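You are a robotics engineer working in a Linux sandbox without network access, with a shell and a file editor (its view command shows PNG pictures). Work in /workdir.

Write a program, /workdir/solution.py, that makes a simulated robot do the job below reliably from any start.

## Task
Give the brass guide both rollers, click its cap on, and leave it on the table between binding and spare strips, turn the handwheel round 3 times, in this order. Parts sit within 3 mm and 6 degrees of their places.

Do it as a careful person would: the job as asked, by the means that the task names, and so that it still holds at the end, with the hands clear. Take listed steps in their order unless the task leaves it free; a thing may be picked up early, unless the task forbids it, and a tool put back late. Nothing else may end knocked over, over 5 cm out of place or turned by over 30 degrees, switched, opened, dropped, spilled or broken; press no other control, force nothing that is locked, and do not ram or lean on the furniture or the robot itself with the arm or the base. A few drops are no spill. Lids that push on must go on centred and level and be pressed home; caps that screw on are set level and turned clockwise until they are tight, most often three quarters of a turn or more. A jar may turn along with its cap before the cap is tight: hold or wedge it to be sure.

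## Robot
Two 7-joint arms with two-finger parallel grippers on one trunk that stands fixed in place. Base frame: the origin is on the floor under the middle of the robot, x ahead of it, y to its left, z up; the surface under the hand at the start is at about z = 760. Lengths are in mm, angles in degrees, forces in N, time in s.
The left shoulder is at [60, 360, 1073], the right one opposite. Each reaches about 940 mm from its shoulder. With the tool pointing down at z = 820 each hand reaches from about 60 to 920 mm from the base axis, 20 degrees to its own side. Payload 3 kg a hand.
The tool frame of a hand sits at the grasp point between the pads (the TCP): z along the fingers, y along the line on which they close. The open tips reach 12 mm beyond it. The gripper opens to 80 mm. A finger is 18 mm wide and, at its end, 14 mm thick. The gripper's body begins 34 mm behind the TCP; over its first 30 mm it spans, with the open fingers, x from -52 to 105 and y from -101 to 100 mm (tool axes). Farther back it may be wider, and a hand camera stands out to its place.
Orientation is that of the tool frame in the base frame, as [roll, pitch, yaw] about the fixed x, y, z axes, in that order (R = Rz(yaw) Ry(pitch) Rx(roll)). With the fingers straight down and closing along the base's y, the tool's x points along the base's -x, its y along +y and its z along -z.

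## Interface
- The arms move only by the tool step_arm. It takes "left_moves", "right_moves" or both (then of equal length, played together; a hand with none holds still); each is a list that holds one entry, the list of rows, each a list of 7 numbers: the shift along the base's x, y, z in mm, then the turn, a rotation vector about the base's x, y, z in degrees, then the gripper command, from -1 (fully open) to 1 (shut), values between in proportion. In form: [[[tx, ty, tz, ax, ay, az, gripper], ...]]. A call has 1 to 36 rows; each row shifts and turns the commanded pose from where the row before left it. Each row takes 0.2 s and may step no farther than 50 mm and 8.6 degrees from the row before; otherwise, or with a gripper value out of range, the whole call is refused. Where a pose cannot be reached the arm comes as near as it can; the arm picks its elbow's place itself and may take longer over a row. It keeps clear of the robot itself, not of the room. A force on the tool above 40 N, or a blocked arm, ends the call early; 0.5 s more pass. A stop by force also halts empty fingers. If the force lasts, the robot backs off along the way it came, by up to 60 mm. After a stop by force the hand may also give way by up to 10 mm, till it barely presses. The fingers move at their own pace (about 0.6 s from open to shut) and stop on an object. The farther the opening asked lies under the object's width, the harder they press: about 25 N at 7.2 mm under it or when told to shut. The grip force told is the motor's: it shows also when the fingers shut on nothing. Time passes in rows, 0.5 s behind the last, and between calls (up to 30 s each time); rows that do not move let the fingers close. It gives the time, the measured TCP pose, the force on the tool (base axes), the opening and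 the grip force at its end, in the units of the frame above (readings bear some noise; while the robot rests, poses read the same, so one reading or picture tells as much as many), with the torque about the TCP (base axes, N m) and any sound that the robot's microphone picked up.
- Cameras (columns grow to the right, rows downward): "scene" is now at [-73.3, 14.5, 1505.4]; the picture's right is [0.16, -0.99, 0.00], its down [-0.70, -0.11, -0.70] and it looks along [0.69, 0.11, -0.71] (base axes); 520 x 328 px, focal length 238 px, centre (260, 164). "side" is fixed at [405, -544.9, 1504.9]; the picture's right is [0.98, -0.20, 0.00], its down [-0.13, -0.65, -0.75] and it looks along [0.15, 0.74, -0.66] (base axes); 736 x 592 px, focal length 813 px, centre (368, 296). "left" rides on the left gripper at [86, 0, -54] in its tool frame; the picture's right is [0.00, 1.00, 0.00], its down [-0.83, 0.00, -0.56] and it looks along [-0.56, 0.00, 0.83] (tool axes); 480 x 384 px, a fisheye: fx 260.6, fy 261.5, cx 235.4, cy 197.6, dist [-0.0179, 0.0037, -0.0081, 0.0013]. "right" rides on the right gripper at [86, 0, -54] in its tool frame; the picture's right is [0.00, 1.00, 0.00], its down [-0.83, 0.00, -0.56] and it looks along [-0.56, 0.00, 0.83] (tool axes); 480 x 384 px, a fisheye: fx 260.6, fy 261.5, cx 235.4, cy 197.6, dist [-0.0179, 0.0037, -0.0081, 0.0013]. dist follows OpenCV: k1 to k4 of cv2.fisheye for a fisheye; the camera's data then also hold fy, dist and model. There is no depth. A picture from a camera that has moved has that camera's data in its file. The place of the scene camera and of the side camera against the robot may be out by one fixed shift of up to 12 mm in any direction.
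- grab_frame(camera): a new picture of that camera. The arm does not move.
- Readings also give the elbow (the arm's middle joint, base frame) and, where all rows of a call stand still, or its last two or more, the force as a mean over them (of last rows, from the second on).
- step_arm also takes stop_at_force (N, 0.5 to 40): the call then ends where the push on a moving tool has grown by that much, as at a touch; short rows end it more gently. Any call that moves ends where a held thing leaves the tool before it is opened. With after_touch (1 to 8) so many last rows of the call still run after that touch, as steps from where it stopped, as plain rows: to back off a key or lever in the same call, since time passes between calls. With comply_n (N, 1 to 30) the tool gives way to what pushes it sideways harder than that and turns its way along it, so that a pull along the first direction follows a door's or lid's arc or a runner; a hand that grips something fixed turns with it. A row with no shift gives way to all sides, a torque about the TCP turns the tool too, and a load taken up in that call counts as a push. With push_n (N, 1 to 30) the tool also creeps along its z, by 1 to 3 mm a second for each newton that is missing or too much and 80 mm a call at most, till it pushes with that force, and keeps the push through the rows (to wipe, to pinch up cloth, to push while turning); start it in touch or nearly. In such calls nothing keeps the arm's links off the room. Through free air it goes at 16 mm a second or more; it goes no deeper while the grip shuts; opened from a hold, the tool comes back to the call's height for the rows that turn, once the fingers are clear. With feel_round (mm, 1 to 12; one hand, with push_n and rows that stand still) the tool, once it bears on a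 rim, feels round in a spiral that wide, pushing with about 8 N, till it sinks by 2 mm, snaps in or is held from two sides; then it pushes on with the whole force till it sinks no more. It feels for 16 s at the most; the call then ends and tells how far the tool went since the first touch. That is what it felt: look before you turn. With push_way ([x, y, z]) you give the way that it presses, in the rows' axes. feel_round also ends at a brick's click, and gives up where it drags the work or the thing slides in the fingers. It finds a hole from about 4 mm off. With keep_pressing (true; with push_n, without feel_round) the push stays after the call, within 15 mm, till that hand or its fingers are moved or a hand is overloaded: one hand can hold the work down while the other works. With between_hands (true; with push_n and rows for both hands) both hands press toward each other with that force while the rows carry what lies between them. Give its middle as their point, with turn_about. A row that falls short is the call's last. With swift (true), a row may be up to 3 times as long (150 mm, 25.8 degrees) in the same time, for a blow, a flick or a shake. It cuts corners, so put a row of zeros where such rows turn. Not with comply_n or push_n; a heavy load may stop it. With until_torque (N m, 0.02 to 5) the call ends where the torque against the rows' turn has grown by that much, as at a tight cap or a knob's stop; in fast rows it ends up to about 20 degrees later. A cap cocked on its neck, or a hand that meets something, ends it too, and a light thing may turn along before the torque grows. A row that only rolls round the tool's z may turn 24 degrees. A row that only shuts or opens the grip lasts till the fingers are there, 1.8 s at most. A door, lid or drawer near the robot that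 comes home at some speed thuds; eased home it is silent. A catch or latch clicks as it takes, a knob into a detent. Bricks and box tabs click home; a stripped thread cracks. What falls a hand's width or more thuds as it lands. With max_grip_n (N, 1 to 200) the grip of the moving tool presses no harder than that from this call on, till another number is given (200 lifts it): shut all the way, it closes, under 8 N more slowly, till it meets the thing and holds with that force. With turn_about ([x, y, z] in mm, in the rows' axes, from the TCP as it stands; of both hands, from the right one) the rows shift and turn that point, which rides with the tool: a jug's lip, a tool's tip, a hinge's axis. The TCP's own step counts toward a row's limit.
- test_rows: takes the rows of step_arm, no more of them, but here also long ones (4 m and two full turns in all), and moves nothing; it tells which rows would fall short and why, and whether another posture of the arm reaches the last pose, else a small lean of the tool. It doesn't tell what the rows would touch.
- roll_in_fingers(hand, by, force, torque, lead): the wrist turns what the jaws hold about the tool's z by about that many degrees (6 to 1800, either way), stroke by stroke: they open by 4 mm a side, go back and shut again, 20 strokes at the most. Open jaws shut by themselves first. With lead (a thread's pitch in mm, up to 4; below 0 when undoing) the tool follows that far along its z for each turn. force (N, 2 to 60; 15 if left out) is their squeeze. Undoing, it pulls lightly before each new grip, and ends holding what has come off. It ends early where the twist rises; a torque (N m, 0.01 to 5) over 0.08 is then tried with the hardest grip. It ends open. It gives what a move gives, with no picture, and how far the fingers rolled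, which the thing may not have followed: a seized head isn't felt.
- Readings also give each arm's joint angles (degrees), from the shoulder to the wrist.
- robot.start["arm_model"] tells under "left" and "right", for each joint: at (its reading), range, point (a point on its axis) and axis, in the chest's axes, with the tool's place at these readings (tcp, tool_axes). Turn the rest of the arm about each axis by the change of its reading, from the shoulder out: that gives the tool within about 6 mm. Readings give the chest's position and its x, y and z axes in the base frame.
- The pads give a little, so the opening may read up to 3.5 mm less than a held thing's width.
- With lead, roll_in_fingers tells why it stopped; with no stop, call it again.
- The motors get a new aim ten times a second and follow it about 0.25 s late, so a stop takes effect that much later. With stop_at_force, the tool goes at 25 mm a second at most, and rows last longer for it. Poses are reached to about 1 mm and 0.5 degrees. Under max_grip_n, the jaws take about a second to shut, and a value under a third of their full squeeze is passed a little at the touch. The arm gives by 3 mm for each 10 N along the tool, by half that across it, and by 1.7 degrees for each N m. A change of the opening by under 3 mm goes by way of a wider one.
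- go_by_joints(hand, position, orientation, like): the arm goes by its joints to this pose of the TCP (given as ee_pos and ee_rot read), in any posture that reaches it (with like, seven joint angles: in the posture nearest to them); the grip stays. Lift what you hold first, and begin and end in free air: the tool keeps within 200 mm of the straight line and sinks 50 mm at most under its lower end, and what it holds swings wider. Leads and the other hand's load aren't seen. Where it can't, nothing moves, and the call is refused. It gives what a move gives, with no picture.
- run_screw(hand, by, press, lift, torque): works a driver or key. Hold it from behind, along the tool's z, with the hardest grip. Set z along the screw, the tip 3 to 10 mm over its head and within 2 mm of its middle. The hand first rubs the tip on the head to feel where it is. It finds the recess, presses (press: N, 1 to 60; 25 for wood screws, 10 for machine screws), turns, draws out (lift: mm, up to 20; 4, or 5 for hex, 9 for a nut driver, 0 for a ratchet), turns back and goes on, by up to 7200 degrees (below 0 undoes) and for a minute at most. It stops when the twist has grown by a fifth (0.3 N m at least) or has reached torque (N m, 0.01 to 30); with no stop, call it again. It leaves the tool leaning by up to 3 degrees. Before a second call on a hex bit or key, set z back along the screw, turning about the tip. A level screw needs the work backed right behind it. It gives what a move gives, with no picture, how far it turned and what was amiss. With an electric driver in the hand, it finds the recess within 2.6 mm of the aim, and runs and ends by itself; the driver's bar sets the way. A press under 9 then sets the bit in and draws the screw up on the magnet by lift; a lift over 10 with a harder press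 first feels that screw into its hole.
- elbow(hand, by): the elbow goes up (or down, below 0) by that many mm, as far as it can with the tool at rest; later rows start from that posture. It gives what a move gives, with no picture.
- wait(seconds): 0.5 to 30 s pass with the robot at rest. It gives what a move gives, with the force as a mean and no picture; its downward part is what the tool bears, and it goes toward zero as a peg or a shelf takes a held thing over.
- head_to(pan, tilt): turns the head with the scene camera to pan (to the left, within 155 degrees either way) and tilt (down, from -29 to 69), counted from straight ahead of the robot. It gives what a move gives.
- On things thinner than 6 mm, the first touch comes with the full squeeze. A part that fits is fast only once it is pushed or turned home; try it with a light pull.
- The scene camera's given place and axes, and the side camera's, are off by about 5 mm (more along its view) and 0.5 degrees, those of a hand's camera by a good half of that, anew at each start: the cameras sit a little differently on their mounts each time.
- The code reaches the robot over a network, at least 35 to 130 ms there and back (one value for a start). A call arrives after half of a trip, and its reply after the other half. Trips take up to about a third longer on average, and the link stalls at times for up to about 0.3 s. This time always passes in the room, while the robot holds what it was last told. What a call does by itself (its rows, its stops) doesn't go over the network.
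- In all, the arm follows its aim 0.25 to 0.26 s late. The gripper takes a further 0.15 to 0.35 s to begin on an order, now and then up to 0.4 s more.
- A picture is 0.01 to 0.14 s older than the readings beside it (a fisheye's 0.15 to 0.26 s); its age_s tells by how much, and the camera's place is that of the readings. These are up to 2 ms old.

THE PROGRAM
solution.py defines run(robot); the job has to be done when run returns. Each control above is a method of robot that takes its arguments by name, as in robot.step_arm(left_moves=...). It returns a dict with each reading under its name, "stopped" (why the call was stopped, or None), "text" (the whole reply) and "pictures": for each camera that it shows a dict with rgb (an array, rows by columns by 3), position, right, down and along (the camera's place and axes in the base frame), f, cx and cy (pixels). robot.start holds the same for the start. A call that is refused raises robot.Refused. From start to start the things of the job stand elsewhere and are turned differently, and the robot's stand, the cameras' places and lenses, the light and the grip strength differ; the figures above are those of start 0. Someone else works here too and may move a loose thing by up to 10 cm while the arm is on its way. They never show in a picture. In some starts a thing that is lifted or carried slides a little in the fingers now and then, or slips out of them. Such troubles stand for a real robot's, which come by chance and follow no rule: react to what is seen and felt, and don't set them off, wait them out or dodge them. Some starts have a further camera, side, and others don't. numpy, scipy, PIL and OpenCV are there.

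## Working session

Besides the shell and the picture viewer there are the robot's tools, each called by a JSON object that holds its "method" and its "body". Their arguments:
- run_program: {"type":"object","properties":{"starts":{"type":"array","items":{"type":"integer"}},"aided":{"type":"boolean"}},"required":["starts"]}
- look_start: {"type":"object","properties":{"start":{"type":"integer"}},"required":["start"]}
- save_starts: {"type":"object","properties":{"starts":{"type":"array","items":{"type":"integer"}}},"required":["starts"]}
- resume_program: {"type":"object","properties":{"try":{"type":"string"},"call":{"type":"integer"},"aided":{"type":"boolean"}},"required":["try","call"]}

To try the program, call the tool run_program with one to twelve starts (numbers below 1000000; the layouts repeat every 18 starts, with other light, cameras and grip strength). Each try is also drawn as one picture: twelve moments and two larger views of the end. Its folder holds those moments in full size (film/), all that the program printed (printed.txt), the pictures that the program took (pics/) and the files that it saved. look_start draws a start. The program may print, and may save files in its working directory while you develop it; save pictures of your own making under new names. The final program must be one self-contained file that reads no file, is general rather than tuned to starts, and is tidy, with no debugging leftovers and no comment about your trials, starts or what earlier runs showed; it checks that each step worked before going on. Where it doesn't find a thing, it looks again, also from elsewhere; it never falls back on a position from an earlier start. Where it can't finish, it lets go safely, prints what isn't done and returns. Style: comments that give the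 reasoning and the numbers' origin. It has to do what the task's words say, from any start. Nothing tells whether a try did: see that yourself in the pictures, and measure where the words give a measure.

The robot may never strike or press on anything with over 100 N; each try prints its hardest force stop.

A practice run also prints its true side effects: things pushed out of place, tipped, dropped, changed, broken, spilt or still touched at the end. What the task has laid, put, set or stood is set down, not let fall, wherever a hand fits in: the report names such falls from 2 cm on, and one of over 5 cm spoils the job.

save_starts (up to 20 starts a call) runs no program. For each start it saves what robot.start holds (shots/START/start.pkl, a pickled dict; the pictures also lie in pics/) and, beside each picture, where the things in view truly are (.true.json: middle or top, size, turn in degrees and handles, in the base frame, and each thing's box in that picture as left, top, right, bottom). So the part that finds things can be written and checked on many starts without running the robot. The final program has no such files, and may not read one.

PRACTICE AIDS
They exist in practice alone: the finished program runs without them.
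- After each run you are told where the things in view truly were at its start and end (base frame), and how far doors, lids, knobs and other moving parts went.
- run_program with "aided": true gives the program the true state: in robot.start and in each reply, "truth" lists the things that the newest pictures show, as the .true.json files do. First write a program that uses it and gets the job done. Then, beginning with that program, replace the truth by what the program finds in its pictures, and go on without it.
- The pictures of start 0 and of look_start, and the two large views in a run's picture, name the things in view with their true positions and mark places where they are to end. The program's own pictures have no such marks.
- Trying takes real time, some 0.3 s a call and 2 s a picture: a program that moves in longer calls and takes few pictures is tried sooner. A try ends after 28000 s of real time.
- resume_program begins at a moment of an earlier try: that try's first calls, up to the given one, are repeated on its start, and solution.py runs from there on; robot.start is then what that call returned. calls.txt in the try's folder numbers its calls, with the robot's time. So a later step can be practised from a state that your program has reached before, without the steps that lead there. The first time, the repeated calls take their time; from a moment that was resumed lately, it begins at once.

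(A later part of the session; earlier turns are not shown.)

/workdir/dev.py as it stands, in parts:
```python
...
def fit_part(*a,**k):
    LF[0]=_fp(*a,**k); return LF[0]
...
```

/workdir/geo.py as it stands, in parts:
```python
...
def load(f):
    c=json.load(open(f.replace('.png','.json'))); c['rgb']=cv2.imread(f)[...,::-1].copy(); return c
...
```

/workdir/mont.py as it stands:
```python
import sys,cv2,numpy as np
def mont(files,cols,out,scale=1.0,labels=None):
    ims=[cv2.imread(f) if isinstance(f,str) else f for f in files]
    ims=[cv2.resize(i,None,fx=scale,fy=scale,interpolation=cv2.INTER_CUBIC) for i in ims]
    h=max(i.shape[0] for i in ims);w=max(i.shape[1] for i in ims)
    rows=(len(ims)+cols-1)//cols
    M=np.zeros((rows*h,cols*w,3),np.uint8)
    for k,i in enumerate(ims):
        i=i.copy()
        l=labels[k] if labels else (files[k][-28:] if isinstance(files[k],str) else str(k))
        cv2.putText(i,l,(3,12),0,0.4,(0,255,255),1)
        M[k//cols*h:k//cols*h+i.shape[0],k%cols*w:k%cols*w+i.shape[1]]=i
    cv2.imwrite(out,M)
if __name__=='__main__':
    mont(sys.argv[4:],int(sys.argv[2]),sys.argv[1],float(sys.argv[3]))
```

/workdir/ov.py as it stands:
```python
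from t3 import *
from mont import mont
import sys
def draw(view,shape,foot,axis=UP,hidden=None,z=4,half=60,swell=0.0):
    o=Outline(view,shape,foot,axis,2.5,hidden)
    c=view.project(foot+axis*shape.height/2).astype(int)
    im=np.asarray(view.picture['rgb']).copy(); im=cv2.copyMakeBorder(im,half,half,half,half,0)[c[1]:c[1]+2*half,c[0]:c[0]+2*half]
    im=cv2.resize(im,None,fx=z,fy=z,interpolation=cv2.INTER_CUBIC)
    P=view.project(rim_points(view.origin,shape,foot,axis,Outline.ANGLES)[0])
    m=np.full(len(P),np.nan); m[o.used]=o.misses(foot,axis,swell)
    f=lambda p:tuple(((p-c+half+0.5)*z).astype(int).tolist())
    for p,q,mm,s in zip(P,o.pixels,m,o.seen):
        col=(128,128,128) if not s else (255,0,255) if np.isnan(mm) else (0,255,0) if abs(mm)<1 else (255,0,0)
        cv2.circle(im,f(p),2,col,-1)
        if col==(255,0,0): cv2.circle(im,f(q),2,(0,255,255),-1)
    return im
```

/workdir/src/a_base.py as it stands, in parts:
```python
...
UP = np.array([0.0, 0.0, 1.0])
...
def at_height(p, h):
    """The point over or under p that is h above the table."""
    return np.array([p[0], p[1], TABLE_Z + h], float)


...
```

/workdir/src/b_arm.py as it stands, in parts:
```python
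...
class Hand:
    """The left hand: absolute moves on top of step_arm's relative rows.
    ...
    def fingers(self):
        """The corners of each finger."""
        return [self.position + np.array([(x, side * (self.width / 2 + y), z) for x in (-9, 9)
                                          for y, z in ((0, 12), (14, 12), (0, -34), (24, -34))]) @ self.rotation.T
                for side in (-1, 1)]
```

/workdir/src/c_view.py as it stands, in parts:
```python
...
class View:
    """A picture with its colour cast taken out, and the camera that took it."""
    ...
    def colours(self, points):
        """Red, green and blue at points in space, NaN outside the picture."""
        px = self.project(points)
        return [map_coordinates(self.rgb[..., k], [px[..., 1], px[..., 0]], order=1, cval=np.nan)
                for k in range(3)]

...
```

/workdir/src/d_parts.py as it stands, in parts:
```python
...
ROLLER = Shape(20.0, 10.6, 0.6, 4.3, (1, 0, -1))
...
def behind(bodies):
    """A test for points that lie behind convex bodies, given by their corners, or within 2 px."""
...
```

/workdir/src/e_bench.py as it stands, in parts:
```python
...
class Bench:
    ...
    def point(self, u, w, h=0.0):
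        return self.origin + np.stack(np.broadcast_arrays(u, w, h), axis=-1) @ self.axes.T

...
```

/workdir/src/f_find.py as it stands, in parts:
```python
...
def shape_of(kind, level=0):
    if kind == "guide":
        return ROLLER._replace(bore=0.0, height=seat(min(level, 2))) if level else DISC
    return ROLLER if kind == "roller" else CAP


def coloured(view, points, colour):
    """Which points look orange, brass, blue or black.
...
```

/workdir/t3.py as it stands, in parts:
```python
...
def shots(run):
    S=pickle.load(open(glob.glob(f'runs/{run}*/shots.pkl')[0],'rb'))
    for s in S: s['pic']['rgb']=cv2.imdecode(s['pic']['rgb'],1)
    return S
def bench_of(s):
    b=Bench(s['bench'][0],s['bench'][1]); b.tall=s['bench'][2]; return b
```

{"method": "run_program", "body": {"starts": [109,110,114,115,116,117]}}

```text
start 109: the program ran to its end; ended at 513 s after 271 calls; force stops 0; side effects: none; picture: runs/019_start109/film.png
truly, at the start (base frame, mm): table between binding and spare strips top [891.0, 297.0, 760.0], turned -135.0 degrees; brass guide middle [676.0, 72.0, 777.0], turned -140.0 degrees; guide roller middle [604.0, 34.0, 765.0], turned -141.0 degrees; guide roller middle [535.0, -34.0, 765.0], turned -155.0 degrees; guide cap middle [547.0, -94.0, 768.0], turned -147.0 degrees; handwheel middle [734.0, -51.0, 962.0], turned to 0.0 degrees (shut 0.0, open 360.0); bobbin winder latch middle [788.0, -34.0, 1020.0], turned to -35.0 degrees (shut -35.0, open 10.0); speed dial middle [745.0, 17.0, 1037.0], turned to 0.0 degrees (shut -90.0, open 90.0); stitch button middle [793.0, 58.0, 1025.0], slid to -0.0 (shut 0.0, open 3.0); bobbin winder spindle middle [807.0, -8.0, 1014.0], turned to 0.0 degrees (shut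 0.0, open 360.0); red thread cone middle [796.0, -322.0, 890.0], turned -135.0 degrees; stitch length dial middle [748.0, 51.0, 928.0], turned to -15.0 degrees (shut -105.0, open 105.0); oil can middle [587.0, -290.0, 853.0], turned -35.0 degrees; needle lamp switch middle [871.0, 94.0, 1015.0], turned to -40.0 degrees (shut -40.0, open 40.0); reverse lever middle [744.0, 52.0, 868.0], turned to -0.0 degrees (shut 0.0, open 25.0); empty bobbin middle [694.0, -157.0, 768.0], turned -135.0 degrees
truly, at the end (base frame, mm): table between binding and spare strips top [891.0, 297.0, 760.0], turned -135.0 degrees; brass guide middle [893.0, 300.0, 777.0], turned -141.0 degrees; guide roller middle [893.0, 300.0, 769.0], turned -143.0 degrees; guide roller middle [893.0, 300.0, 780.0], turned -140.0 degrees; guide cap middle [893.0, 300.0, 795.0], turned 115.0 degrees; handwheel middle [734.0, -51.0, 962.0], turned to 1085.4 degrees (shut 0.0, open 360.0); speed dial middle [745.0, 17.0, 1037.0], turned to 0.0 degrees (shut -90.0, open 90.0); counter reset button middle [775.0, 40.0, 1025.0], slid to -0.0 (shut 0.0, open 3.0); stitch length dial middle [748.0, 51.0, 928.0], turned to -15.0 degrees (shut -105.0, open 105.0); stitch button middle [793.0, 58.0, 1025.0], slid to -0.0 (shut 0.0, open 3.0); bobbin winder latch middle [788.0, -34.0, 1020.0], turned to -35.0 degrees (shut -35.0, open 10.0); bobbin winder spindle middle [807.0, -8.0, 1014.0], turned to 0.0 degrees (shut 0.0, open 360.0); reverse lever middle [744.0, 52.0, 868.0], turned to -0.0 degrees (shut 0.0, open 25.0); white tailor's chalk middle [635.0, -24.0, 763.0], turned -115.0 degrees; marker pen middle [466.0, -157.0, 769.0], turned 169.0 degrees; power switch middle [521.0, 23.0, 682.0], turned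 to 40.0 degrees (shut -40.0, open 40.0)
truly, parts that move: handwheel turns from 0 (shut) to 360 (open) degrees: 0 at the start, -0.9 to 1085.4 on the way, 1085.4 at the end; bobbin winder latch turns from -35 (shut) to 10 (open) degrees: -35 at the start, -35 to -35 on the way, -35 at the end; speed dial turns from -90 (shut) to 90 (open) degrees: 0 at the start, 0 to 0 on the way, 0 at the end; stitch button slides from 0 (shut) to 3 (open) mm: -0 at the start, -0 to -0 on the way, -0 at the end; bobbin winder spindle turns from 0 (shut) to 360 (open) degrees: 0 at the start, 0 to 0 on the way, 0 at the end; stitch length dial turns from -105 (shut) to 105 (open) degrees: -15 at the start, -15 to -15 on the way, -15 at the end; needle lamp switch turns from -40 (shut) to 40 (open) degrees: -40 at the start, -40 to -40 on the way, -40 at the end; reverse lever turns from 0 (shut) to 25 (open) degrees: -0 at the start, -0 to -0 on the way, -0 at the end
Setback: the binding and the spare strips are not to be seen.
Done.

start 110: the program ran to its end; ended at 470 s after 253 calls; force stops 0; side effects: none; picture: runs/019_start110/film.png
truly, at the start (base frame, mm): table between binding and spare strips top [856.0, 333.0, 760.0], turned -135.0 degrees; brass guide middle [668.0, 153.0, 777.0], turned -57.0 degrees; guide roller middle [546.0, 52.0, 765.0], turned -132.0 degrees; guide roller middle [470.0, -20.0, 765.0], turned -141.0 degrees; guide cap middle [534.0, -58.0, 768.0], turned -21.0 degrees; handwheel middle [698.0, -16.0, 962.0], turned to 0.0 degrees (shut 0.0, open 360.0); bobbin winder latch middle [752.0, 1.0, 1020.0], turned to -35.0 degrees (shut -35.0, open 10.0); speed dial middle [710.0, 53.0, 1037.0], turned to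 0.0 degrees (shut -90.0, open 90.0); bobbin winder spindle middle [771.0, 28.0, 1014.0], turned to 0.0 degrees (shut 0.0, open 360.0); stitch length dial middle [713.0, 86.0, 928.0], turned to -15.0 degrees (shut -105.0, open 105.0); red thread cone middle [760.0, -286.0, 890.0], turned -135.0 degrees; needle lamp switch middle [836.0, 129.0, 1015.0], turned to -40.0 degrees (shut -40.0, open 40.0); oil can middle [551.0, -254.0, 853.0], turned -35.0 degrees; reverse lever middle [708.0, 87.0, 868.0], turned to -0.0 degrees (shut 0.0, open 25.0); empty bobbin middle [659.0, -121.0, 768.0], turned -135.0 degrees; red bobbin middle [689.0, -143.0, 768.0], turned -135.0 degrees
truly, at the end (base frame, mm): table between binding and spare strips top [856.0, 333.0, 760.0], turned -135.0 degrees; brass guide middle [860.0, 331.0, 777.0], turned -43.0 degrees; guide roller middle [860.0, 331.0, 769.0], turned -88.0 degrees; guide roller middle [860.0, 332.0, 780.0], turned -134.0 degrees; guide cap middle [860.0, 331.0, 795.0], turned 8.0 degrees; handwheel middle [698.0, -16.0, 962.0], turned to 1093.4 degrees (shut 0.0, open 360.0); speed dial middle [710.0, 53.0, 1037.0], turned to 0.0 degrees (shut -90.0, open 90.0); stitch length dial middle [713.0, 86.0, 928.0], turned to -15.0 degrees (shut -105.0, open 105.0); bobbin winder latch middle [752.0, 1.0, 1020.0], turned to -35.0 degrees (shut -35.0, open 10.0); bobbin winder spindle middle [771.0, 28.0, 1014.0], turned to 0.0 degrees (shut 0.0, open 360.0); reverse lever middle [708.0, 87.0, 868.0], turned to -0.0 degrees (shut 0.0, open 25.0); white tailor's chalk middle [600.0, 12.0, 763.0], turned -115.0 degrees; needle lamp switch middle [836.0, 129.0, 1015.0], turned to -40.0 degrees (shut -40.0, open 40.0); marker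 pen middle [430.0, -122.0, 769.0], turned 169.0 degrees; white bobbin middle [684.0, -90.0, 768.0], turned -135.0 degrees; power switch middle [486.0, 59.0, 682.0], turned to 40.0 degrees (shut -40.0, open 40.0)
truly, parts that move: handwheel turns from 0 (shut) to 360 (open) degrees: 0 at the start, -0.1 to 1093.4 on the way, 1093.4 at the end; bobbin winder latch turns from -35 (shut) to 10 (open) degrees: -35 at the start, -35 to -35 on the way, -35 at the end; speed dial turns from -90 (shut) to 90 (open) degrees: 0 at the start, 0 to 0 on the way, 0 at the end; bobbin winder spindle turns from 0 (shut) to 360 (open) degrees: 0 at the start, 0 to 0 on the way, 0 at the end; stitch length dial turns from -105 (shut) to 105 (open) degrees: -15 at the start, -15 to -15 on the way, -15 at the end; needle lamp switch turns from -40 (shut) to 40 (open) degrees: -40 at the start, -40 to -40 on the way, -40 at the end; reverse lever turns from 0 (shut) to 25 (open) degrees: -0 at the start, -0 to -0 on the way, -0 at the end; upper tension knob turns from -150 (shut) to 150 (open) degrees: 0 at the start, 0 to 0 on the way, 0 at the end
Done.

start 114: the program ran to its end; ended at 471 s after 266 calls; force stops 0; side effects: none; picture: runs/019_start114/film.png
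truly, at the start (base frame, mm): table between binding and spare strips top [891.0, 297.0, 760.0], turned -135.0 degrees; brass guide middle [615.0, 50.0, 777.0], turned -113.0 degrees; guide roller middle [570.0, -4.0, 765.0], turned -135.0 degrees; guide roller middle [523.0, -60.0, 765.0], turned -158.0 degrees; guide cap middle [629.0, -141.0, 768.0], turned -129.0 degrees; handwheel middle [734.0, -51.0, 962.0], turned to 0.0 degrees (shut 0.0, open 360.0); speed dial middle [745.0, 17.0, 1037.0], turned to 0.0 degrees (shut -90.0, open 90.0); stitch length dial middle [748.0, 51.0, 928.0], turned to -15.0 degrees (shut -105.0, open 105.0); oil can middle [587.0, -290.0, 853.0], turned -35.0 degrees; needle lamp switch middle [871.0, 94.0, 1015.0], turned to -40.0 degrees (shut -40.0, open 40.0); reverse lever middle [744.0, 52.0, 868.0], turned to -0.0 degrees (shut 0.0, open 25.0); red thread cone middle [795.0, -322.0, 890.0], turned -135.0 degrees; marker cap middle [458.0, -207.0, 768.0], turned 169.0 degrees; marker pen middle [466.0, -157.0, 769.0], turned 169.0 degrees; empty bobbin middle [694.0, -157.0, 768.0], turned -135.0 degrees; bobbin tray middle [707.0, -170.0, 768.0], turned -129.0 degrees
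truly, at the end (base frame, mm): table between binding and spare strips top [891.0, 297.0, 760.0], turned -135.0 degrees; brass guide middle [891.0, 297.0, 777.0], turned -99.0 degrees; guide roller middle [891.0, 297.0, 769.0], turned -91.0 degrees; guide roller middle [891.0, 297.0, 780.0], turned -134.0 degrees; guide cap middle [891.0, 297.0, 795.0], turned -99.0 degrees; handwheel middle [734.0, -51.0, 962.0], turned to 1096.2 degrees (shut 0.0, open 360.0); speed dial middle [745.0, 17.0, 1037.0], turned to 0.0 degrees (shut -90.0, open 90.0); counter reset button middle [775.0, 40.0, 1025.0], slid to -0.0 (shut 0.0, open 3.0); stitch length dial middle [748.0, 51.0, 928.0], turned to -15.0 degrees (shut -105.0, open 105.0); stitch button middle [793.0, 58.0, 1025.0], slid to -0.0 (shut 0.0, open 3.0); bobbin winder latch middle [788.0, -34.0, 1020.0], turned to -35.0 degrees (shut -35.0, open 10.0); bobbin winder spindle middle [807.0, -8.0, 1014.0], turned to 0.0 degrees (shut 0.0, open 360.0); reverse lever middle [744.0, 52.0, 868.0], turned to -0.0 degrees (shut 0.0, open 25.0); white tailor's chalk middle [635.0, -24.0, 763.0], turned -115.0 degrees; marker pen middle [466.0, -157.0, 769.0], turned 169.0 degrees; white bobbin middle [720.0, -126.0, 768.0], turned -135.0 degrees
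truly, parts that move: handwheel turns from 0 (shut) to 360 (open) degrees: 0 at the start, 0 to 1096.2 on the way, 1096.2 at the end; speed dial turns from -90 (shut) to 90 (open) degrees: 0 at the start, 0 to 0 on the way, 0 at the end; stitch length dial turns from -105 (shut) to 105 (open) degrees: -15 at the start, -15 to -15 on the way, -15 at the end; needle lamp switch turns from -40 (shut) to 40 (open) degrees: -40 at the start, -40 to -40 on the way, -40 at the end; reverse lever turns from 0 (shut) to 25 (open) degrees: -0 at the start, -0 to -0 on the way, -0 at the end; upper tension knob turns from -150 (shut) to 150 (open) degrees: 0 at the start, 0 to 0 on the way, 0 at the end; lower tension knob turns from -150 (shut) to 150 (open) degrees: 0 at the start, 0 to 0 on the way, 0 at the end; counter reset button slides from 0 (shut) to 3 (open) mm: -0 at the start, -0 to -0 on the way, -0 at the end
Setback: the guide is not where it was.
Done.

start 115: the program ran to its end; ended at 462 s after 256 calls; force stops 0; side effects: none; picture: runs/019_start115/film.png
truly, at the start (base frame, mm): table between binding and spare strips top [891.0, 439.0, 760.0], turned -135.0 degrees; brass guide middle [696.0, 267.0, 777.0], turned -112.0 degrees; guide roller middle [589.0, 170.0, 765.0], turned -135.0 degrees; guide roller middle [509.0, 80.0, 765.0], turned -124.0 degrees; guide cap middle [564.0, 128.0, 768.0], turned -165.0 degrees; handwheel middle [734.0, 90.0, 962.0], turned to 0.0 degrees (shut 0.0, open 360.0); speed dial middle [745.0, 159.0, 1037.0], turned to 0.0 degrees (shut -90.0, open 90.0); bobbin winder latch middle [788.0, 107.0, 1020.0], turned to -35.0 degrees (shut -35.0, open 10.0); bobbin winder spindle middle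 [807.0, 134.0, 1014.0], turned to 0.0 degrees (shut 0.0, open 360.0); counter reset button middle [775.0, 181.0, 1025.0], slid to -0.0 (shut 0.0, open 3.0); stitch button middle [793.0, 200.0, 1025.0], slid to -0.0 (shut 0.0, open 3.0); stitch length dial middle [748.0, 192.0, 928.0], turned to -15.0 degrees (shut -105.0, open 105.0); oil can middle [587.0, -148.0, 853.0], turned -35.0 degrees; red thread cone middle [796.0, -180.0, 890.0], turned -135.0 degrees; empty bobbin middle [694.0, -15.0, 768.0], turned -135.0 degrees; reverse lever middle [744.0, 193.0, 868.0], turned to -0.0 degrees (shut 0.0, open 25.0)
truly, at the end (base frame, mm): table between binding and spare strips top [891.0, 439.0, 760.0], turned -135.0 degrees; brass guide middle [889.0, 444.0, 777.0], turned -96.0 degrees; guide roller middle [889.0, 444.0, 769.0], turned -90.0 degrees; guide roller middle [889.0, 444.0, 780.0], turned -64.0 degrees; guide cap middle [889.0, 444.0, 795.0], turned -121.0 degrees; handwheel middle [734.0, 90.0, 962.0], turned to 1089.2 degrees (shut 0.0, open 360.0); speed dial middle [745.0, 159.0, 1037.0], turned to 0.0 degrees (shut -90.0, open 90.0); counter reset button middle [775.0, 181.0, 1025.0], slid to -0.0 (shut 0.0, open 3.0); stitch length dial middle [748.0, 192.0, 928.0], turned to -15.0 degrees (shut -105.0, open 105.0); stitch button middle [793.0, 200.0, 1025.0], slid to -0.0 (shut 0.0, open 3.0); bobbin winder latch middle [788.0, 107.0, 1020.0], turned to -35.0 degrees (shut -35.0, open 10.0); bobbin winder spindle middle [807.0, 134.0, 1014.0], turned to 0.0 degrees (shut 0.0, open 360.0); reverse lever middle [744.0, 193.0, 868.0], turned to -0.0 degrees (shut 0.0, open 25.0); white tailor's chalk middle [635.0, 118.0, 763.0], turned -115.0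 degrees; needle lamp switch middle [871.0, 236.0, 1015.0], turned to -40.0 degrees (shut -40.0, open 40.0); marker pen middle [466.0, -16.0, 769.0], turned 169.0 degrees
truly, parts that move: handwheel turns from 0 (shut) to 360 (open) degrees: 0 at the start, -0.1 to 1089.2 on the way, 1089.2 at the end; speed dial turns from -90 (shut) to 90 (open) degrees: 0 at the start, 0 to 0 on the way, 0 at the end; bobbin winder latch turns from -35 (shut) to 10 (open) degrees: -35 at the start, -35 to -35 on the way, -35 at the end; bobbin winder spindle turns from 0 (shut) to 360 (open) degrees: 0 at the start, 0 to 0 on the way, 0 at the end; counter reset button slides from 0 (shut) to 3 (open) mm: -0 at the start, -0 to -0 on the way, -0 at the end; stitch button slides from 0 (shut) to 3 (open) mm: -0 at the start, -0 to -0 on the way, -0 at the end; stitch length dial turns from -105 (shut) to 105 (open) degrees: -15 at the start, -15 to -15 on the way, -15 at the end; reverse lever turns from 0 (shut) to 25 (open) degrees: -0 at the start, -0 to -0 on the way, -0 at the end
Done.

start 116: the program ran to its end; ended at 444 s after 250 calls; force stops 0; side effects: none; picture: runs/019_start116/film.png
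truly, at the start (base frame, mm): table between binding and spare strips top [856.0, 332.0, 760.0], turned -135.0 degrees; brass guide middle [651.0, 142.0, 777.0], turned 32.0 degrees; guide roller middle [525.0, 46.0, 765.0], turned -132.0 degrees; guide roller middle [489.0, -5.0, 765.0], turned -127.0 degrees; guide cap middle [573.0, -95.0, 768.0], turned -101.0 degrees; handwheel middle [698.0, -16.0, 962.0], turned to 0.0 degrees (shut 0.0, open 360.0); stitch button middle [758.0, 93.0, 1025.0], slid to -0.0 (shut 0.0, open 3.0); counter reset button middle [740.0, 75.0, 1025.0], slid to -0.0 (shut 0.0, open 3.0); speed dial middle [710.0, 53.0, 1037.0], turned to 0.0 degrees (shut -90.0, open 90.0); stitch length dial middle [713.0, 86.0, 928.0], turned to -15.0 degrees (shut -105.0, open 105.0); upper tension knob middle [917.0, 285.0, 1010.0], turned to 0.0 degrees (shut -150.0, open 150.0); reverse lever middle [709.0, 87.0, 868.0], turned to -0.0 degrees (shut 0.0, open 25.0); oil can middle [551.0, -254.0, 853.0], turned -35.0 degrees; thread take-up lever middle [952.0, 296.0, 1001.0], turned to 0.0 degrees (shut -2.0, open 66.0); lower tension knob middle [912.0, 291.0, 905.0], turned to 0.0 degrees (shut -150.0, open 150.0); marker cap middle [423.0, -172.0, 768.0], turned 169.0 degrees
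truly, at the end (base frame, mm): table between binding and spare strips top [856.0, 332.0, 760.0], turned -135.0 degrees; brass guide middle [857.0, 334.0, 777.0], turned 47.0 degrees; guide roller middle [857.0, 334.0, 769.0], turned -87.0 degrees; guide roller middle [857.0, 335.0, 780.0], turned -68.0 degrees; guide cap middle [857.0, 334.0, 795.0], turned -86.0 degrees; handwheel middle [698.0, -16.0, 962.0], turned to 1090.0 degrees (shut 0.0, open 360.0); speed dial middle [710.0, 53.0, 1037.0], turned to 0.0 degrees (shut -90.0, open 90.0); stitch length dial middle [713.0, 86.0, 928.0], turned to -15.0 degrees (shut -105.0, open 105.0); stitch button middle [758.0, 93.0, 1025.0], slid to -0.0 (shut 0.0, open 3.0); bobbin winder latch middle [752.0, 1.0, 1020.0], turned to -35.0 degrees (shut -35.0, open 10.0); bobbin winder spindle middle [771.0, 28.0, 1014.0], turned to 0.0 degrees (shut 0.0, open 360.0); reverse lever middle [709.0, 87.0, 868.0], turned to -0.0 degrees (shut 0.0, open 25.0); white tailor's chalk middle [600.0, 11.0, 763.0], turned -115.0 degrees; marker pen middle [430.0, -122.0, 769.0], turned 169.0 degrees; power switch middle [486.0, 58.0, 682.0], turned to 40.0 degrees (shut -40.0, open 40.0); white bobbin middle [684.0, -91.0, 768.0], turned -135.0 degrees
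truly, parts that move: handwheel turns from 0 (shut) to 360 (open) degrees: 0 at the start, 0 to 1090 on the way, 1090 at the end; stitch button slides from 0 (shut) to 3 (open) mm: -0 at the start, -0 to -0 on the way, -0 at the end; counter reset button slides from 0 (shut) to 3 (open) mm: -0 at the start, -0 to -0 on the way, -0 at the end; speed dial turns from -90 (shut) to 90 (open) degrees: 0 at the start, 0 to 0 on the way, 0 at the end; stitch length dial turns from -105 (shut) to 105 (open) degrees: -15 at the start, -15 to -15 on the way, -15 at the end; upper tension knob turns from -150 (shut) to 150 (open) degrees: 0 at the start, 0 to 0 on the way, 0 at the end; reverse lever turns from 0 (shut) to 25 (open) degrees: -0 at the start, -0 to -0 on the way, -0 at the end; thread take-up lever turns from -2 (shut) to 66 (open) degrees: 0 at the start, 0 to 0 on the way, 0 at the end
Done.

start 117: the program ran to its end; ended at 464 s after 254 calls; force stops 0; side effects: none; picture: runs/019_start117/film.png
truly, at the start (base frame, mm): table between binding and spare strips top [926.0, 333.0, 760.0], turned -135.0 degrees; brass guide middle [727.0, 133.0, 777.0], turned 174.0 degrees; guide roller middle [605.0, 39.0, 765.0], turned -146.0 degrees; guide roller middle [564.0, -12.0, 765.0], turned -152.0 degrees; guide cap middle [622.0, -54.0, 768.0], turned -138.0 degrees; handwheel middle [769.0, -16.0, 962.0], turned to 0.0 degrees (shut 0.0, open 360.0); oil can middle [622.0, -254.0, 853.0], turned -35.0 degrees; marker cap middle [493.0, -172.0, 768.0], turned 169.0 degrees; speed dial middle [780.0, 53.0, 1037.0], turned to 0.0 degrees (shut -90.0, open 90.0); stitch button middle [829.0, 94.0, 1025.0], slid to -0.0 (shut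 0.0, open 3.0); counter reset button middle [810.0, 75.0, 1025.0], slid to -0.0 (shut 0.0, open 3.0); marker pen middle [501.0, -122.0, 769.0], turned 169.0 degrees; bobbin winder latch middle [823.0, 1.0, 1020.0], turned to -35.0 degrees (shut -35.0, open 10.0); red thread cone middle [831.0, -286.0, 890.0], turned -135.0 degrees; stitch length dial middle [784.0, 86.0, 928.0], turned to -15.0 degrees (shut -105.0, open 105.0); bobbin winder spindle middle [842.0, 28.0, 1014.0], turned to 0.0 degrees (shut 0.0, open 360.0)
truly, at the end (base frame, mm): table between binding and spare strips top [926.0, 333.0, 760.0], turned -135.0 degrees; brass guide middle [919.0, 336.0, 777.0], turned -156.0 degrees; guide roller middle [919.0, 337.0, 769.0], turned -101.0 degrees; guide roller middle [919.0, 336.0, 780.0], turned -89.0 degrees; guide cap middle [919.0, 336.0, 795.0], turned -89.0 degrees; handwheel middle [769.0, -16.0, 962.0], turned to 1092.8 degrees (shut 0.0, open 360.0); speed dial middle [780.0, 53.0, 1037.0], turned to 0.0 degrees (shut -90.0, open 90.0); stitch length dial middle [784.0, 86.0, 928.0], turned to -15.0 degrees (shut -105.0, open 105.0); stitch button middle [829.0, 94.0, 1025.0], slid to -0.0 (shut 0.0, open 3.0); bobbin winder latch middle [823.0, 1.0, 1020.0], turned to -35.0 degrees (shut -35.0, open 10.0); bobbin winder spindle middle [842.0, 28.0, 1014.0], turned to 0.0 degrees (shut 0.0, open 360.0); reverse lever middle [779.0, 87.0, 868.0], turned to -0.0 degrees (shut 0.0, open 25.0); white tailor's chalk middle [671.0, 12.0, 763.0], turned -115.0 degrees; marker pen middle [501.0, -122.0, 769.0], turned 169.0 degrees; white bobbin middle [755.0, -90.0, 768.0], turned -135.0 degrees; power switch middle [557.0, 59.0, 682.0], turned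 to 40.0 degrees (shut -40.0, open 40.0)
truly, parts that move: handwheel turns from 0 (shut) to 360 (open) degrees: 0 at the start, 0 to 1092.8 on the way, 1092.8 at the end; speed dial turns from -90 (shut) to 90 (open) degrees: 0 at the start, 0 to 0 on the way, 0 at the end; stitch button slides from 0 (shut) to 3 (open) mm: -0 at the start, -0 to -0 on the way, -0 at the end; counter reset button slides from 0 (shut) to 3 (open) mm: -0 at the start, -0 to -0 on the way, -0 at the end; bobbin winder latch turns from -35 (shut) to 10 (open) degrees: -35 at the start, -35 to -35 on the way, -35 at the end; stitch length dial turns from -105 (shut) to 105 (open) degrees: -15 at the start, -15 to -15 on the way, -15 at the end; bobbin winder spindle turns from 0 (shut) to 360 (open) degrees: 0 at the start, 0 to 0 on the way, 0 at the end; reverse lever turns from 0 (shut) to 25 (open) degrees: -0 at the start, -0 to -0 on the way, -0 at the end
Setback: the roller does not sit well in the fingers.
Done.
```

```bash
cd /workdir; for r in 109 114 117; do echo == $r; grep -n -B7 -A5 '!!' runs/019_start$r/log.txt | grep -v elbow | cut -c1-190 | grep -v -- '^--' | head -40; done; grep -h SLID runs/019*/log.txt; grep -h '^place\|table\|^mount' runs/019*/log.txt | cut -c1-170
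```

```text
== 109
58-  sink True [-0.6   0.09  3.2 ] z 803.8 [ 0.2  0.3 -0.3]
59-  sink True [-0.5  -0.01  3.2 ] z 803.8 [-0.8  0.3  0.8]
60-  follow stopped in row 2 (left hand): it sank and bears again, or is held from two sides; the commanded pose is now th ['the left tool went since the first touch: [1.7, -0.2, -0.9]', 'he
61-[27 t186]  sight guide3[682.95  72.67]s0.86 moved [ 2.7  -0.49]
62- travel [ 330. -190.  120.] [164.88 -12.  ] [ -0.  47.   4.  79.  -0.  42. -12.]
63-[28 t193] travel [ 300. -200.  170.] [144.88 -12.  ] [ -5.  39.  11.  87.  -1.  45. -32.]
64-[29 t196] travel [ 360. -220.  150.] [184.88 -12.  ] [ 2. 44. -2. 80.  0. 44.  5.]
65:[30 t199]  !! find_place the binding and the spare strips are not to be seen
66- travel [ -60. -200.  170.] [134.88 -12.  ] [ 15.  13.  17. 129.  -3.  27. -11.]
67-[31 t206]survey guide3[684.18  73.52]s0.86
68- travel [ 330. -190.  120.] [164.88 -12.  ] [  0.  47.   4.  79.  -0.  42. -12.]
69-[32 t212] travel [ 300. -200.  170.] [144.88 -12.  ] [ -5.  39.  10.  86.  -0.  45. -32.]
70-[33 t215] travel [ 360. -220.  150.] [184.88 -12.  ] [ 2. 44. -2. 80.  1. 44.  5.]
72- travel [  55. -123.   66.] [134.88 -20.  ] [  8.  39.  16. 109.  -6.  14. -20.]
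73-[35 t226]  sight guide3[683.34  72.77]s0.88 moved [-0.84 -0.75]
74-  sink False [-0.34  0.63 -0.55] z 822.0 [-0.3 -0.8  0.6]
75-[36 t227]  sight guide3[683.76  72.37]s0.83 moved [ 0.42 -0.4 ]
76-  sink True [0.04 0.23 6.15] z 800.7 [0.6 0.3 0.1]
77-  shut 14.7 [ 0.12  0.24 -0.04]
78-[37 t237]  load guide off [ 0.16 -0.11 -0.13] tilt [ 1.13 -1.11 -0.4 ] s0.80 w 14.7 F [-0.06  0.1  -0.48] 
79:  !! travel there is no clear way for the arm
80- travel [ 363. -161.   63.] [134.88 -20.  ] [-12.  64.  21.  64.  -5.  41. -46.]
82- travel [ 363. -135.   63.] [134.88 -20.  ] [ -3.  68.   9.  52.   8.  46. -50.]
83-[38 t248]  load guide off [-0.05  0.64  0.66] tilt [ 0.63 -0.31 -0.23] s0.74 w 14.7 F [ 0.36 -0.25 -0.37] 
84-  sink True [ 0.43 -0.12  3.51] z 802.6 [ 0.8  0.1 -0.8]
== 114
4-[3 t16] travel [-190. -200.  170.] [135.22 -12.  ] [ 28.  12.  17. 131.  -8.  26.   6.]
5-[4 t22]survey guide0[616.88  50.75]s1.00 cap0[ 631.44 -139.81]s1.00 roller0[527.71 -60.82]s0.93 roller0[575.58  -3.98]s0.92
6- travel [ -78. -146.   62.] [75.22  0.  ] [ 16.  36.  20. 108. -20.  39. -57.]
8- travel [ -78. -146.   62.] [135.22   0.  ] [ 37.  35.  -2. 108.   2.  37. -11.]
9-[6 t32] travel [ -78. -146.   62.] [195.22   0.  ] [ 48.  35. -14. 108.  13.  38.  42.]
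10-[7 t36] travel [ -78. -146.   62.] [240.22   0.  ] [ 56.  37. -22. 108.  21.  39.  82.]
11:[8 t40]  !! travel there is no clear way for the arm
13- travel [ -78. -146.  150.] [135.22   0.  ] [ 32.  25.   3. 109.  -2.  46.  -8.]
14-[9 t47]  calib 31 [-1.92  1.51 -1.98  0.08 -0.18  0.11] 5.188493510999999
15-mount [-1.92  1.51 -1.98  0.08 -0.18  0.11] [730.82 -54.94 760.  ] 45.03487511827108 [-283.56 -283.56  -25.62  -25.62  171.    188.     12.  ]
16- travel [ -60. -200.  170.] [135.03 -12.  ] [ 28.  12.   5. 129.   3.  26. -15.]
60-  sink True [-0.   -0.98 10.4 ] z 808.5 [ 0.5 -0.1  1. ]
61-  sink True [1.   0.52 9.9 ] z 808.0 [-0.5  0.4  0. ]
62-  follow stopped in row 2 (left hand): it sank and bears again, or is held from two sides; the commanded pose is now th ['the left tool went since the first touch: [-0.1, -0.3, -0.7]', 'h
63-[28 t171]  sight guide3[613.41  48.76]s0.81 moved [ 0.33 -0.34]
64- travel [ 330. -190.  120.] [165.03 -12.  ] [  4.  48.  -2.  79.   5.  42. -15.]
65-[29 t175]place [892.53 298.01 760.  ] [ 364. -135.    0.]
66- travel [ -10. -156.   66.] [120.03 -20.  ] [  8.  34.  20. 120.   3.  12. -39.]
67:[30 t183]  !! sight the guide is not where it was
68- travel [ -60. -200.  170.] [135.03 -12.  ] [ 21.  13.  12. 129.   0.  27. -13.]
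69-[31 t188]survey guide3[613.55  48.83]s0.81
70- travel [  -9. -156.   66.] [120.03 -20.  ] [  9.  34.  19. 121.   4.  11. -40.]
71-[32 t194]  sight guide3[613.24  49.15]s0.88 moved [-0.31  0.32]
72-  sink False [-2.04  0.55 -0.85] z 821.7 [-0.5  0.1  0.1]
== 117
33-  sink False [ 0.27 -0.39 -0.25] z 791.7 [ 0.2 -0.4 -0.8]
34-[17 t98]  sight roller0[563.72 -12.92]s1.00 moved [-0.2 -0.3]
35-  sink True [0.48 0.12 5.25] z 774.6 [0.4 0.1 0.5]
36-  shut 38.1 [ 0.26 -0.1  -0.02]
37-[18 t107]  load roller off [-0.27 -0.57 -0.36] tilt [-0.21 -0.34  0.08] s1.00 w 38.1 F [ 0.21 -0.14  0.04] 
38- travel [  78. -137.   61.] [135.13 -20.  ] [ 21.  41.  -2. 103.  29.  20. -51.]
39-[19 t112]  load roller off [ 0.58 -0.75 -0.38] tilt [ 2.01  1.22 -0.74] s0.28 w 37.7 F [ 0.31  0.06 -0.08] 
40:  !! travel there is no clear way for the arm
41-  sink True [ 0.92 -0.04 24.3 ] z 796.1 [-0.1 -0.7  0.7]
42- travel [ -60. -200.  170.] [135.13 -12.  ] [ 40.  15. -12. 126.  14.  29. -28.]
43-[20 t126] travel [ 100. -200.  170.] [135.13 -12.  ] [ 28.  24. -15. 111.  21.  37. -46.]
44-[21 t130] travel [-190. -200.  170.] [135.13 -12.  ] [ 52.  11. -11. 132.   6.  26.  -9.]
45-[22 t135]survey guide2[725.74 134.93]s1.00 cap0[622.24 -54.22]s0.93
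[0 t6][1 t8]table [731.86 -54.97 760.  ] 44.90828631083044 18
mount [ 0.02 -0.89 -3.83 -0.15  0.25  0.19] [731.92 -52.78 760.  ] 44.882662563459384 [-284.5  -284.5   -25.44  -25.44  171.    188.     12.  ]
[0 t5][1 t7]table [696.04 -19.99 760.  ] 44.529801153676495 18
mount [ 2.72  3.76 -5.28  0.1   0.08  0.07] [696.29 -19.   760.  ] 44.52030306589889 [-286.2  -286.2   -26.15  -26.15  171.    188.     12.  ]
[0 t5][1 t7]table [734.08 -51.67 760.  ] 45.22255927026804 18
mount [-1.92  1.51 -1.98  0.08 -0.18  0.11] [730.82 -54.94 760.  ] 45.03487511827108 [-283.56 -283.56  -25.62  -25.62  171.    188.     12.  ]
[0 t7][1 t9]table [734.99  85.9  760.  ] 45.172261702894026 18
mount [ 1.61 -0.95 -7.94  0.08  0.12 -0.01] [730.67  90.19 760.  ] 45.25186378452605 [-283.46 -283.46  -25.84  -25.84  171.    188.     12.  ]
[0 t5][1 t7]table [692.13 -15.34 760.  ] 44.98060854171515 18
mount [-1.75  0.56  3.   -0.15  0.25  0.  ] [695.63 -16.16 760.  ] 45.11298519315821 [-284.29 -284.29  -26.01  -26.01  171.    188.     12.  ]
[0 t5][1 t7]table [761.86 -17.58 760.  ] 44.877607362303266 18
mount [ 0.04 -2.42  5.22 -0.5   0.18 -0.21] [767.5  -18.07 760.  ] 45.13304673826605 [-283.21 -283.21  -27.33  -27.33  171.    188.     12.  ]
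```

```bash
cd /workdir; sed -n 48,61p runs/019_start109/log.txt | cut -c1-250; sed -n 52,62p runs/019_start114/log.txt | cut -c1-250; cat > m2.py <<'E'
import sys,glob,pickle,cv2
from mont import mont
ims=[];lab=[]
for a in sys.argv[1:]:
    run,ks=a.split(':'); S=pickle.load(open(glob.glob(f'runs/{run}*/shots.pkl')[0],'rb'))
    for k in ks.split(','):
        crop=k.endswith('c'); k=int(k.rstrip('c')); im=cv2.imdecode(S[k]['pic']['rgb'],1)[...,::-1]
        if crop: im=cv2.resize(im[150:342,116:356],None,fx=2,fy=2,interpolation=cv2.INTER_CUBIC)
        ims.append(im.copy()); lab.append(f'{run[-3:]} {k} {S[k]["tag"]}')
mont(ims,min(len(ims),3),'v/a.png',0.85,lab)
E
python3 m2.py 019_start109:28,29,25c 019_start114:30 019_start117:18c,19c
```

```text
  sink False [ 0.   -0.21  0.39] z 797.0 [-0.4 -0.3  0.9]
[23 t153]  sight cap0[610.7  -85.67]s0.90 moved [0.   0.02]
  sink True [0.   0.27 5.49] z 774.1 [0.2 0.9 0.2]
  shut 14.7 [-0.13  0.11  0.22]
[24 t163]  load cap off [-0.17  0.83  0.15] tilt [-0.58  3.26  0.11] s1.00 w 14.7 F [-0.04  0.27  0.09] 
 travel [  52. -125.   61.] [134.88 -12.  ] [ 13.  40.  12. 105.  -6.  25. -18.]
[25 t170]  load cap off [0.15 0.94 0.4 ] tilt [-0.09  3.01  0.  ] s1.00 w 14.7 F [ 0.47 -0.35  0.29] 
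  sight guide2[680.17  73.41]s1.00 moved [-0.04  0.44]
[26 t172]  load cap off [-0.15  0.77  0.08] tilt [ 0.24  2.23 -0.06] s0.92 w 14.7 F [-0.02  0.05  0.11] 
  sight guide2[680.25  73.16]s0.97 moved [ 0.08 -0.25]
  sink True [-0.6   0.09  3.2 ] z 803.8 [ 0.2  0.3 -0.3]
  sink True [-0.5  -0.01  3.2 ] z 803.8 [-0.8  0.3  0.8]
  follow stopped in row 2 (left hand): it sank and bears again, or is held from two sides; the commanded pose is now th ['the left tool went since the first touch: [1.7, -0.2, -0.9]', 'heard: snap'] [682.1  72.5 802.5] [-1.93  1.17  8.72] 14.7
[27 t186]  sight guide3[682.95  72.67]s0.86 moved [ 2.7  -0.49]
  sink True [-0.51  1.39  5.4 ] z 772.4 [ 0.  -0.2 -0.2]
  shut 14.7 [ 0.32 -0.07  0.13]
[25 t150]  load cap off [-0.82 -1.47  1.28] tilt [9.51 0.11 0.07] s1.00 w 14.7 F [-0.14 -0.24  0.46] 
 travel [  -9. -157.   59.] [135.03   0.  ] [ 25.  35.   4. 108.  -4.  37. -13.]
[26 t158]  load cap off [-0.12  0.1   1.27] tilt [-3.79  6.2  -0.05] s0.87 w 14.7 F [ 0.38  0.15 -0.15] 
  sight guide2[613.23  49.6 ]s0.94 moved [0.31 0.17]
[27 t160]  load cap off [-0.79 -1.12  1.48] tilt [7.08 0.33 0.05] s0.95 w 14.7 F [-0.2  -0.08 -0.21] 
  sight guide2[613.08  49.11]s0.97 moved [-0.15 -0.5 ]
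  sink True [-0.   -0.98 10.4 ] z 808.5 [ 0.5 -0.1  1. ]
  sink True [1.   0.52 9.9 ] z 808.0 [-0.5  0.4  0. ]
  follow stopped in row 2 (left hand): it sank and bears again, or is held from two sides; the commanded pose is now th ['the left tool went since the first touch: [-0.1, -0.3, -0.7]', 'heard: snap'] [613.5  49.  800.1] [-2.08  1.11  5.2 ] 14.7
```

View /workdir/v/a.png

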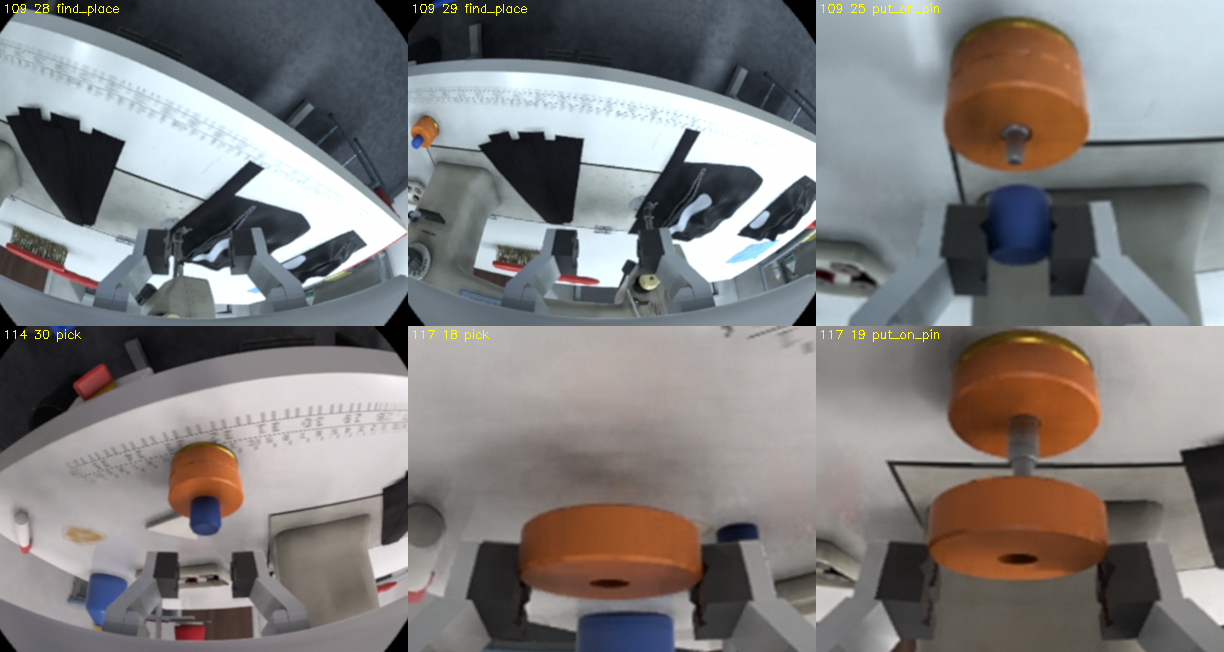

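```bash
cd /workdir; cat > t19.py <<'E'
from ov import *
np.set_printoptions(precision=2,suppress=True,linewidth=200)
S=shots('019_start109')
for k in (28,29,30,33):
    v=View(S[k]['pic'],S[k]['mount']); bench=bench_of(S[k]); u=np.arange(100.,520.)
    for w in (-100,-140):
        pts=bench.point(u[:, None], w + np.arange(-4, 5, 2), 3)
        black = coloured(v,pts, "black").mean(axis=1) > 0.5
        steps = np.flatnonzero(np.diff(np.r_[0, black, 0])).reshape(-1, 2)
        print(k,w,[(u[a],u[b-1]) for a,b in steps], np.array(v.colours(pts)[2])[290:330:3,2])
ims=[];lab=[]
S=shots('019_start114')
for k in (28,30,31,32):
    v=View(S[k]['pic'],S[k]['mount']); foot=at_height((613.4,48.8),0)
    f=fit_part(v,shape_of('guide',3),foot); ims.append(draw(v,shape_of('guide',3),f.foot,z=3,half=64)[...,::-1].copy()); lab.append(f'{k} {f.score:.2f} {f.foot}')
S=shots('019_start117')
class H: pass
for k in (18,19):
    s=S[k]; v=View(s['pic'],s['mount']); h=H(); h.position,h.rotation,h.width=s['p'],s['rot'],s['width']; hid=behind(Hand.fingers(h)); l=s['load']
    foot,axis=s['p']+s['rot']@l[1],s['rot']@l[2]; best=None
    for dz in (0,3,6,9):
        f=fit_part(v,ROLLER,foot-dz*UP,axis,(1,5,5),hid); print(k,dz,(f.foot-foot),(f.foot-foot)@s['rot'],f.axis,f.score)
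        if best is None or f.score>best.score: best=f
    ims.append(draw(v,ROLLER,best.foot,best.axis,hid,z=3,half=64)[...,::-1].copy()); lab.append(f'{k} {best.score:.2f}')
mont(ims,3,'v/a.png',1,lab)
E
python3 t19.py
```

```text
28 -100 [(np.float64(143.0), np.float64(282.0)), (np.float64(400.0), np.float64(438.0))] [1.18 1.09 0.85 0.26 0.2  0.2  0.21 0.22 0.23 0.23 0.22 0.21 0.21 0.21]
28 -140 [(np.float64(402.0), np.float64(404.0))] [1.28 1.27 1.25 0.66 0.23 0.26 0.26 0.28 0.29 0.3  0.84 1.29 1.28 1.29]
29 -100 [(np.float64(144.0), np.float64(282.0)), (np.float64(401.0), np.float64(406.0)), (np.float64(425.0), np.float64(429.0))] [1.46 1.39 1.23 0.51 0.23 0.24 0.26 0.27 0.28 0.29 0.27 0.26 0.24 0.25]
29 -140 [] [1.46 1.47 1.47 1.11 0.32 0.29 0.31 0.32 0.34 0.34 0.79 1.46 1.46 1.46]
30 -100 [(np.float64(162.0), np.float64(282.0)), (np.float64(399.0), np.float64(439.0))] [1.19 1.1  0.85 0.23 0.19 0.21 0.22 0.23 0.23 0.24 0.21 0.22 0.21 0.21]
30 -140 [(np.float64(140.0), np.float64(145.0)), (np.float64(401.0), np.float64(405.0))] [1.29 1.29 1.24 0.53 0.22 0.25 0.26 0.28 0.28 0.31 1.05 1.32 1.32 1.32]
33 -100 [(np.float64(145.0), np.float64(282.0)), (np.float64(401.0), np.float64(405.0)), (np.float64(427.0), np.float64(427.0)), (np.float64(430.0), np.float64(431.0))] [1.46 1.4  1.27 0.56 0.22 0.25 0.26 0.27 0.27 0.29 0.27 0.25 0.25 0.25]
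33 -140 [] [1.46 1.46 1.47 1.11 0.31 0.29 0.31 0.32 0.35 0.34 0.75 1.45 1.46 1.47]
18 0 [-0.52 -0.27  0.43] [-0.27 -0.57 -0.36] [-0.01  0.    1.  ] 1.0
18 3 [-0.52 -0.29  0.42] [-0.28 -0.58 -0.35] [-0.01  0.    1.  ] 1.0
18 6 [ 0.13  0.43 -6.9 ] [2.72 0.27 6.35] [ 0.02 -0.17  0.99] 0.3584905660377358
18 9 [ 1.42 -0.58 -7.38] [1.65 1.26 7.25] [-0.02  0.12  0.99] 0.35185185185185186
19 0 [-1.01 -0.06  0.16] [ 0.58 -0.75 -0.38] [0.04 0.01 1.  ] 0.2826086956521739
19 3 [-1.04 -0.05 -5.13] [ 2.43 -0.75  4.58] [-0.01  0.01  1.  ] 1.0
19 6 [-1.03 -0.06 -5.14] [ 2.42 -0.75  4.59] [-0.01  0.01  1.  ] 1.0
19 9 [-1.02 -0.06 -5.14] [ 2.41 -0.75  4.6 ] [-0.01  0.01  1.  ] 1.0
```

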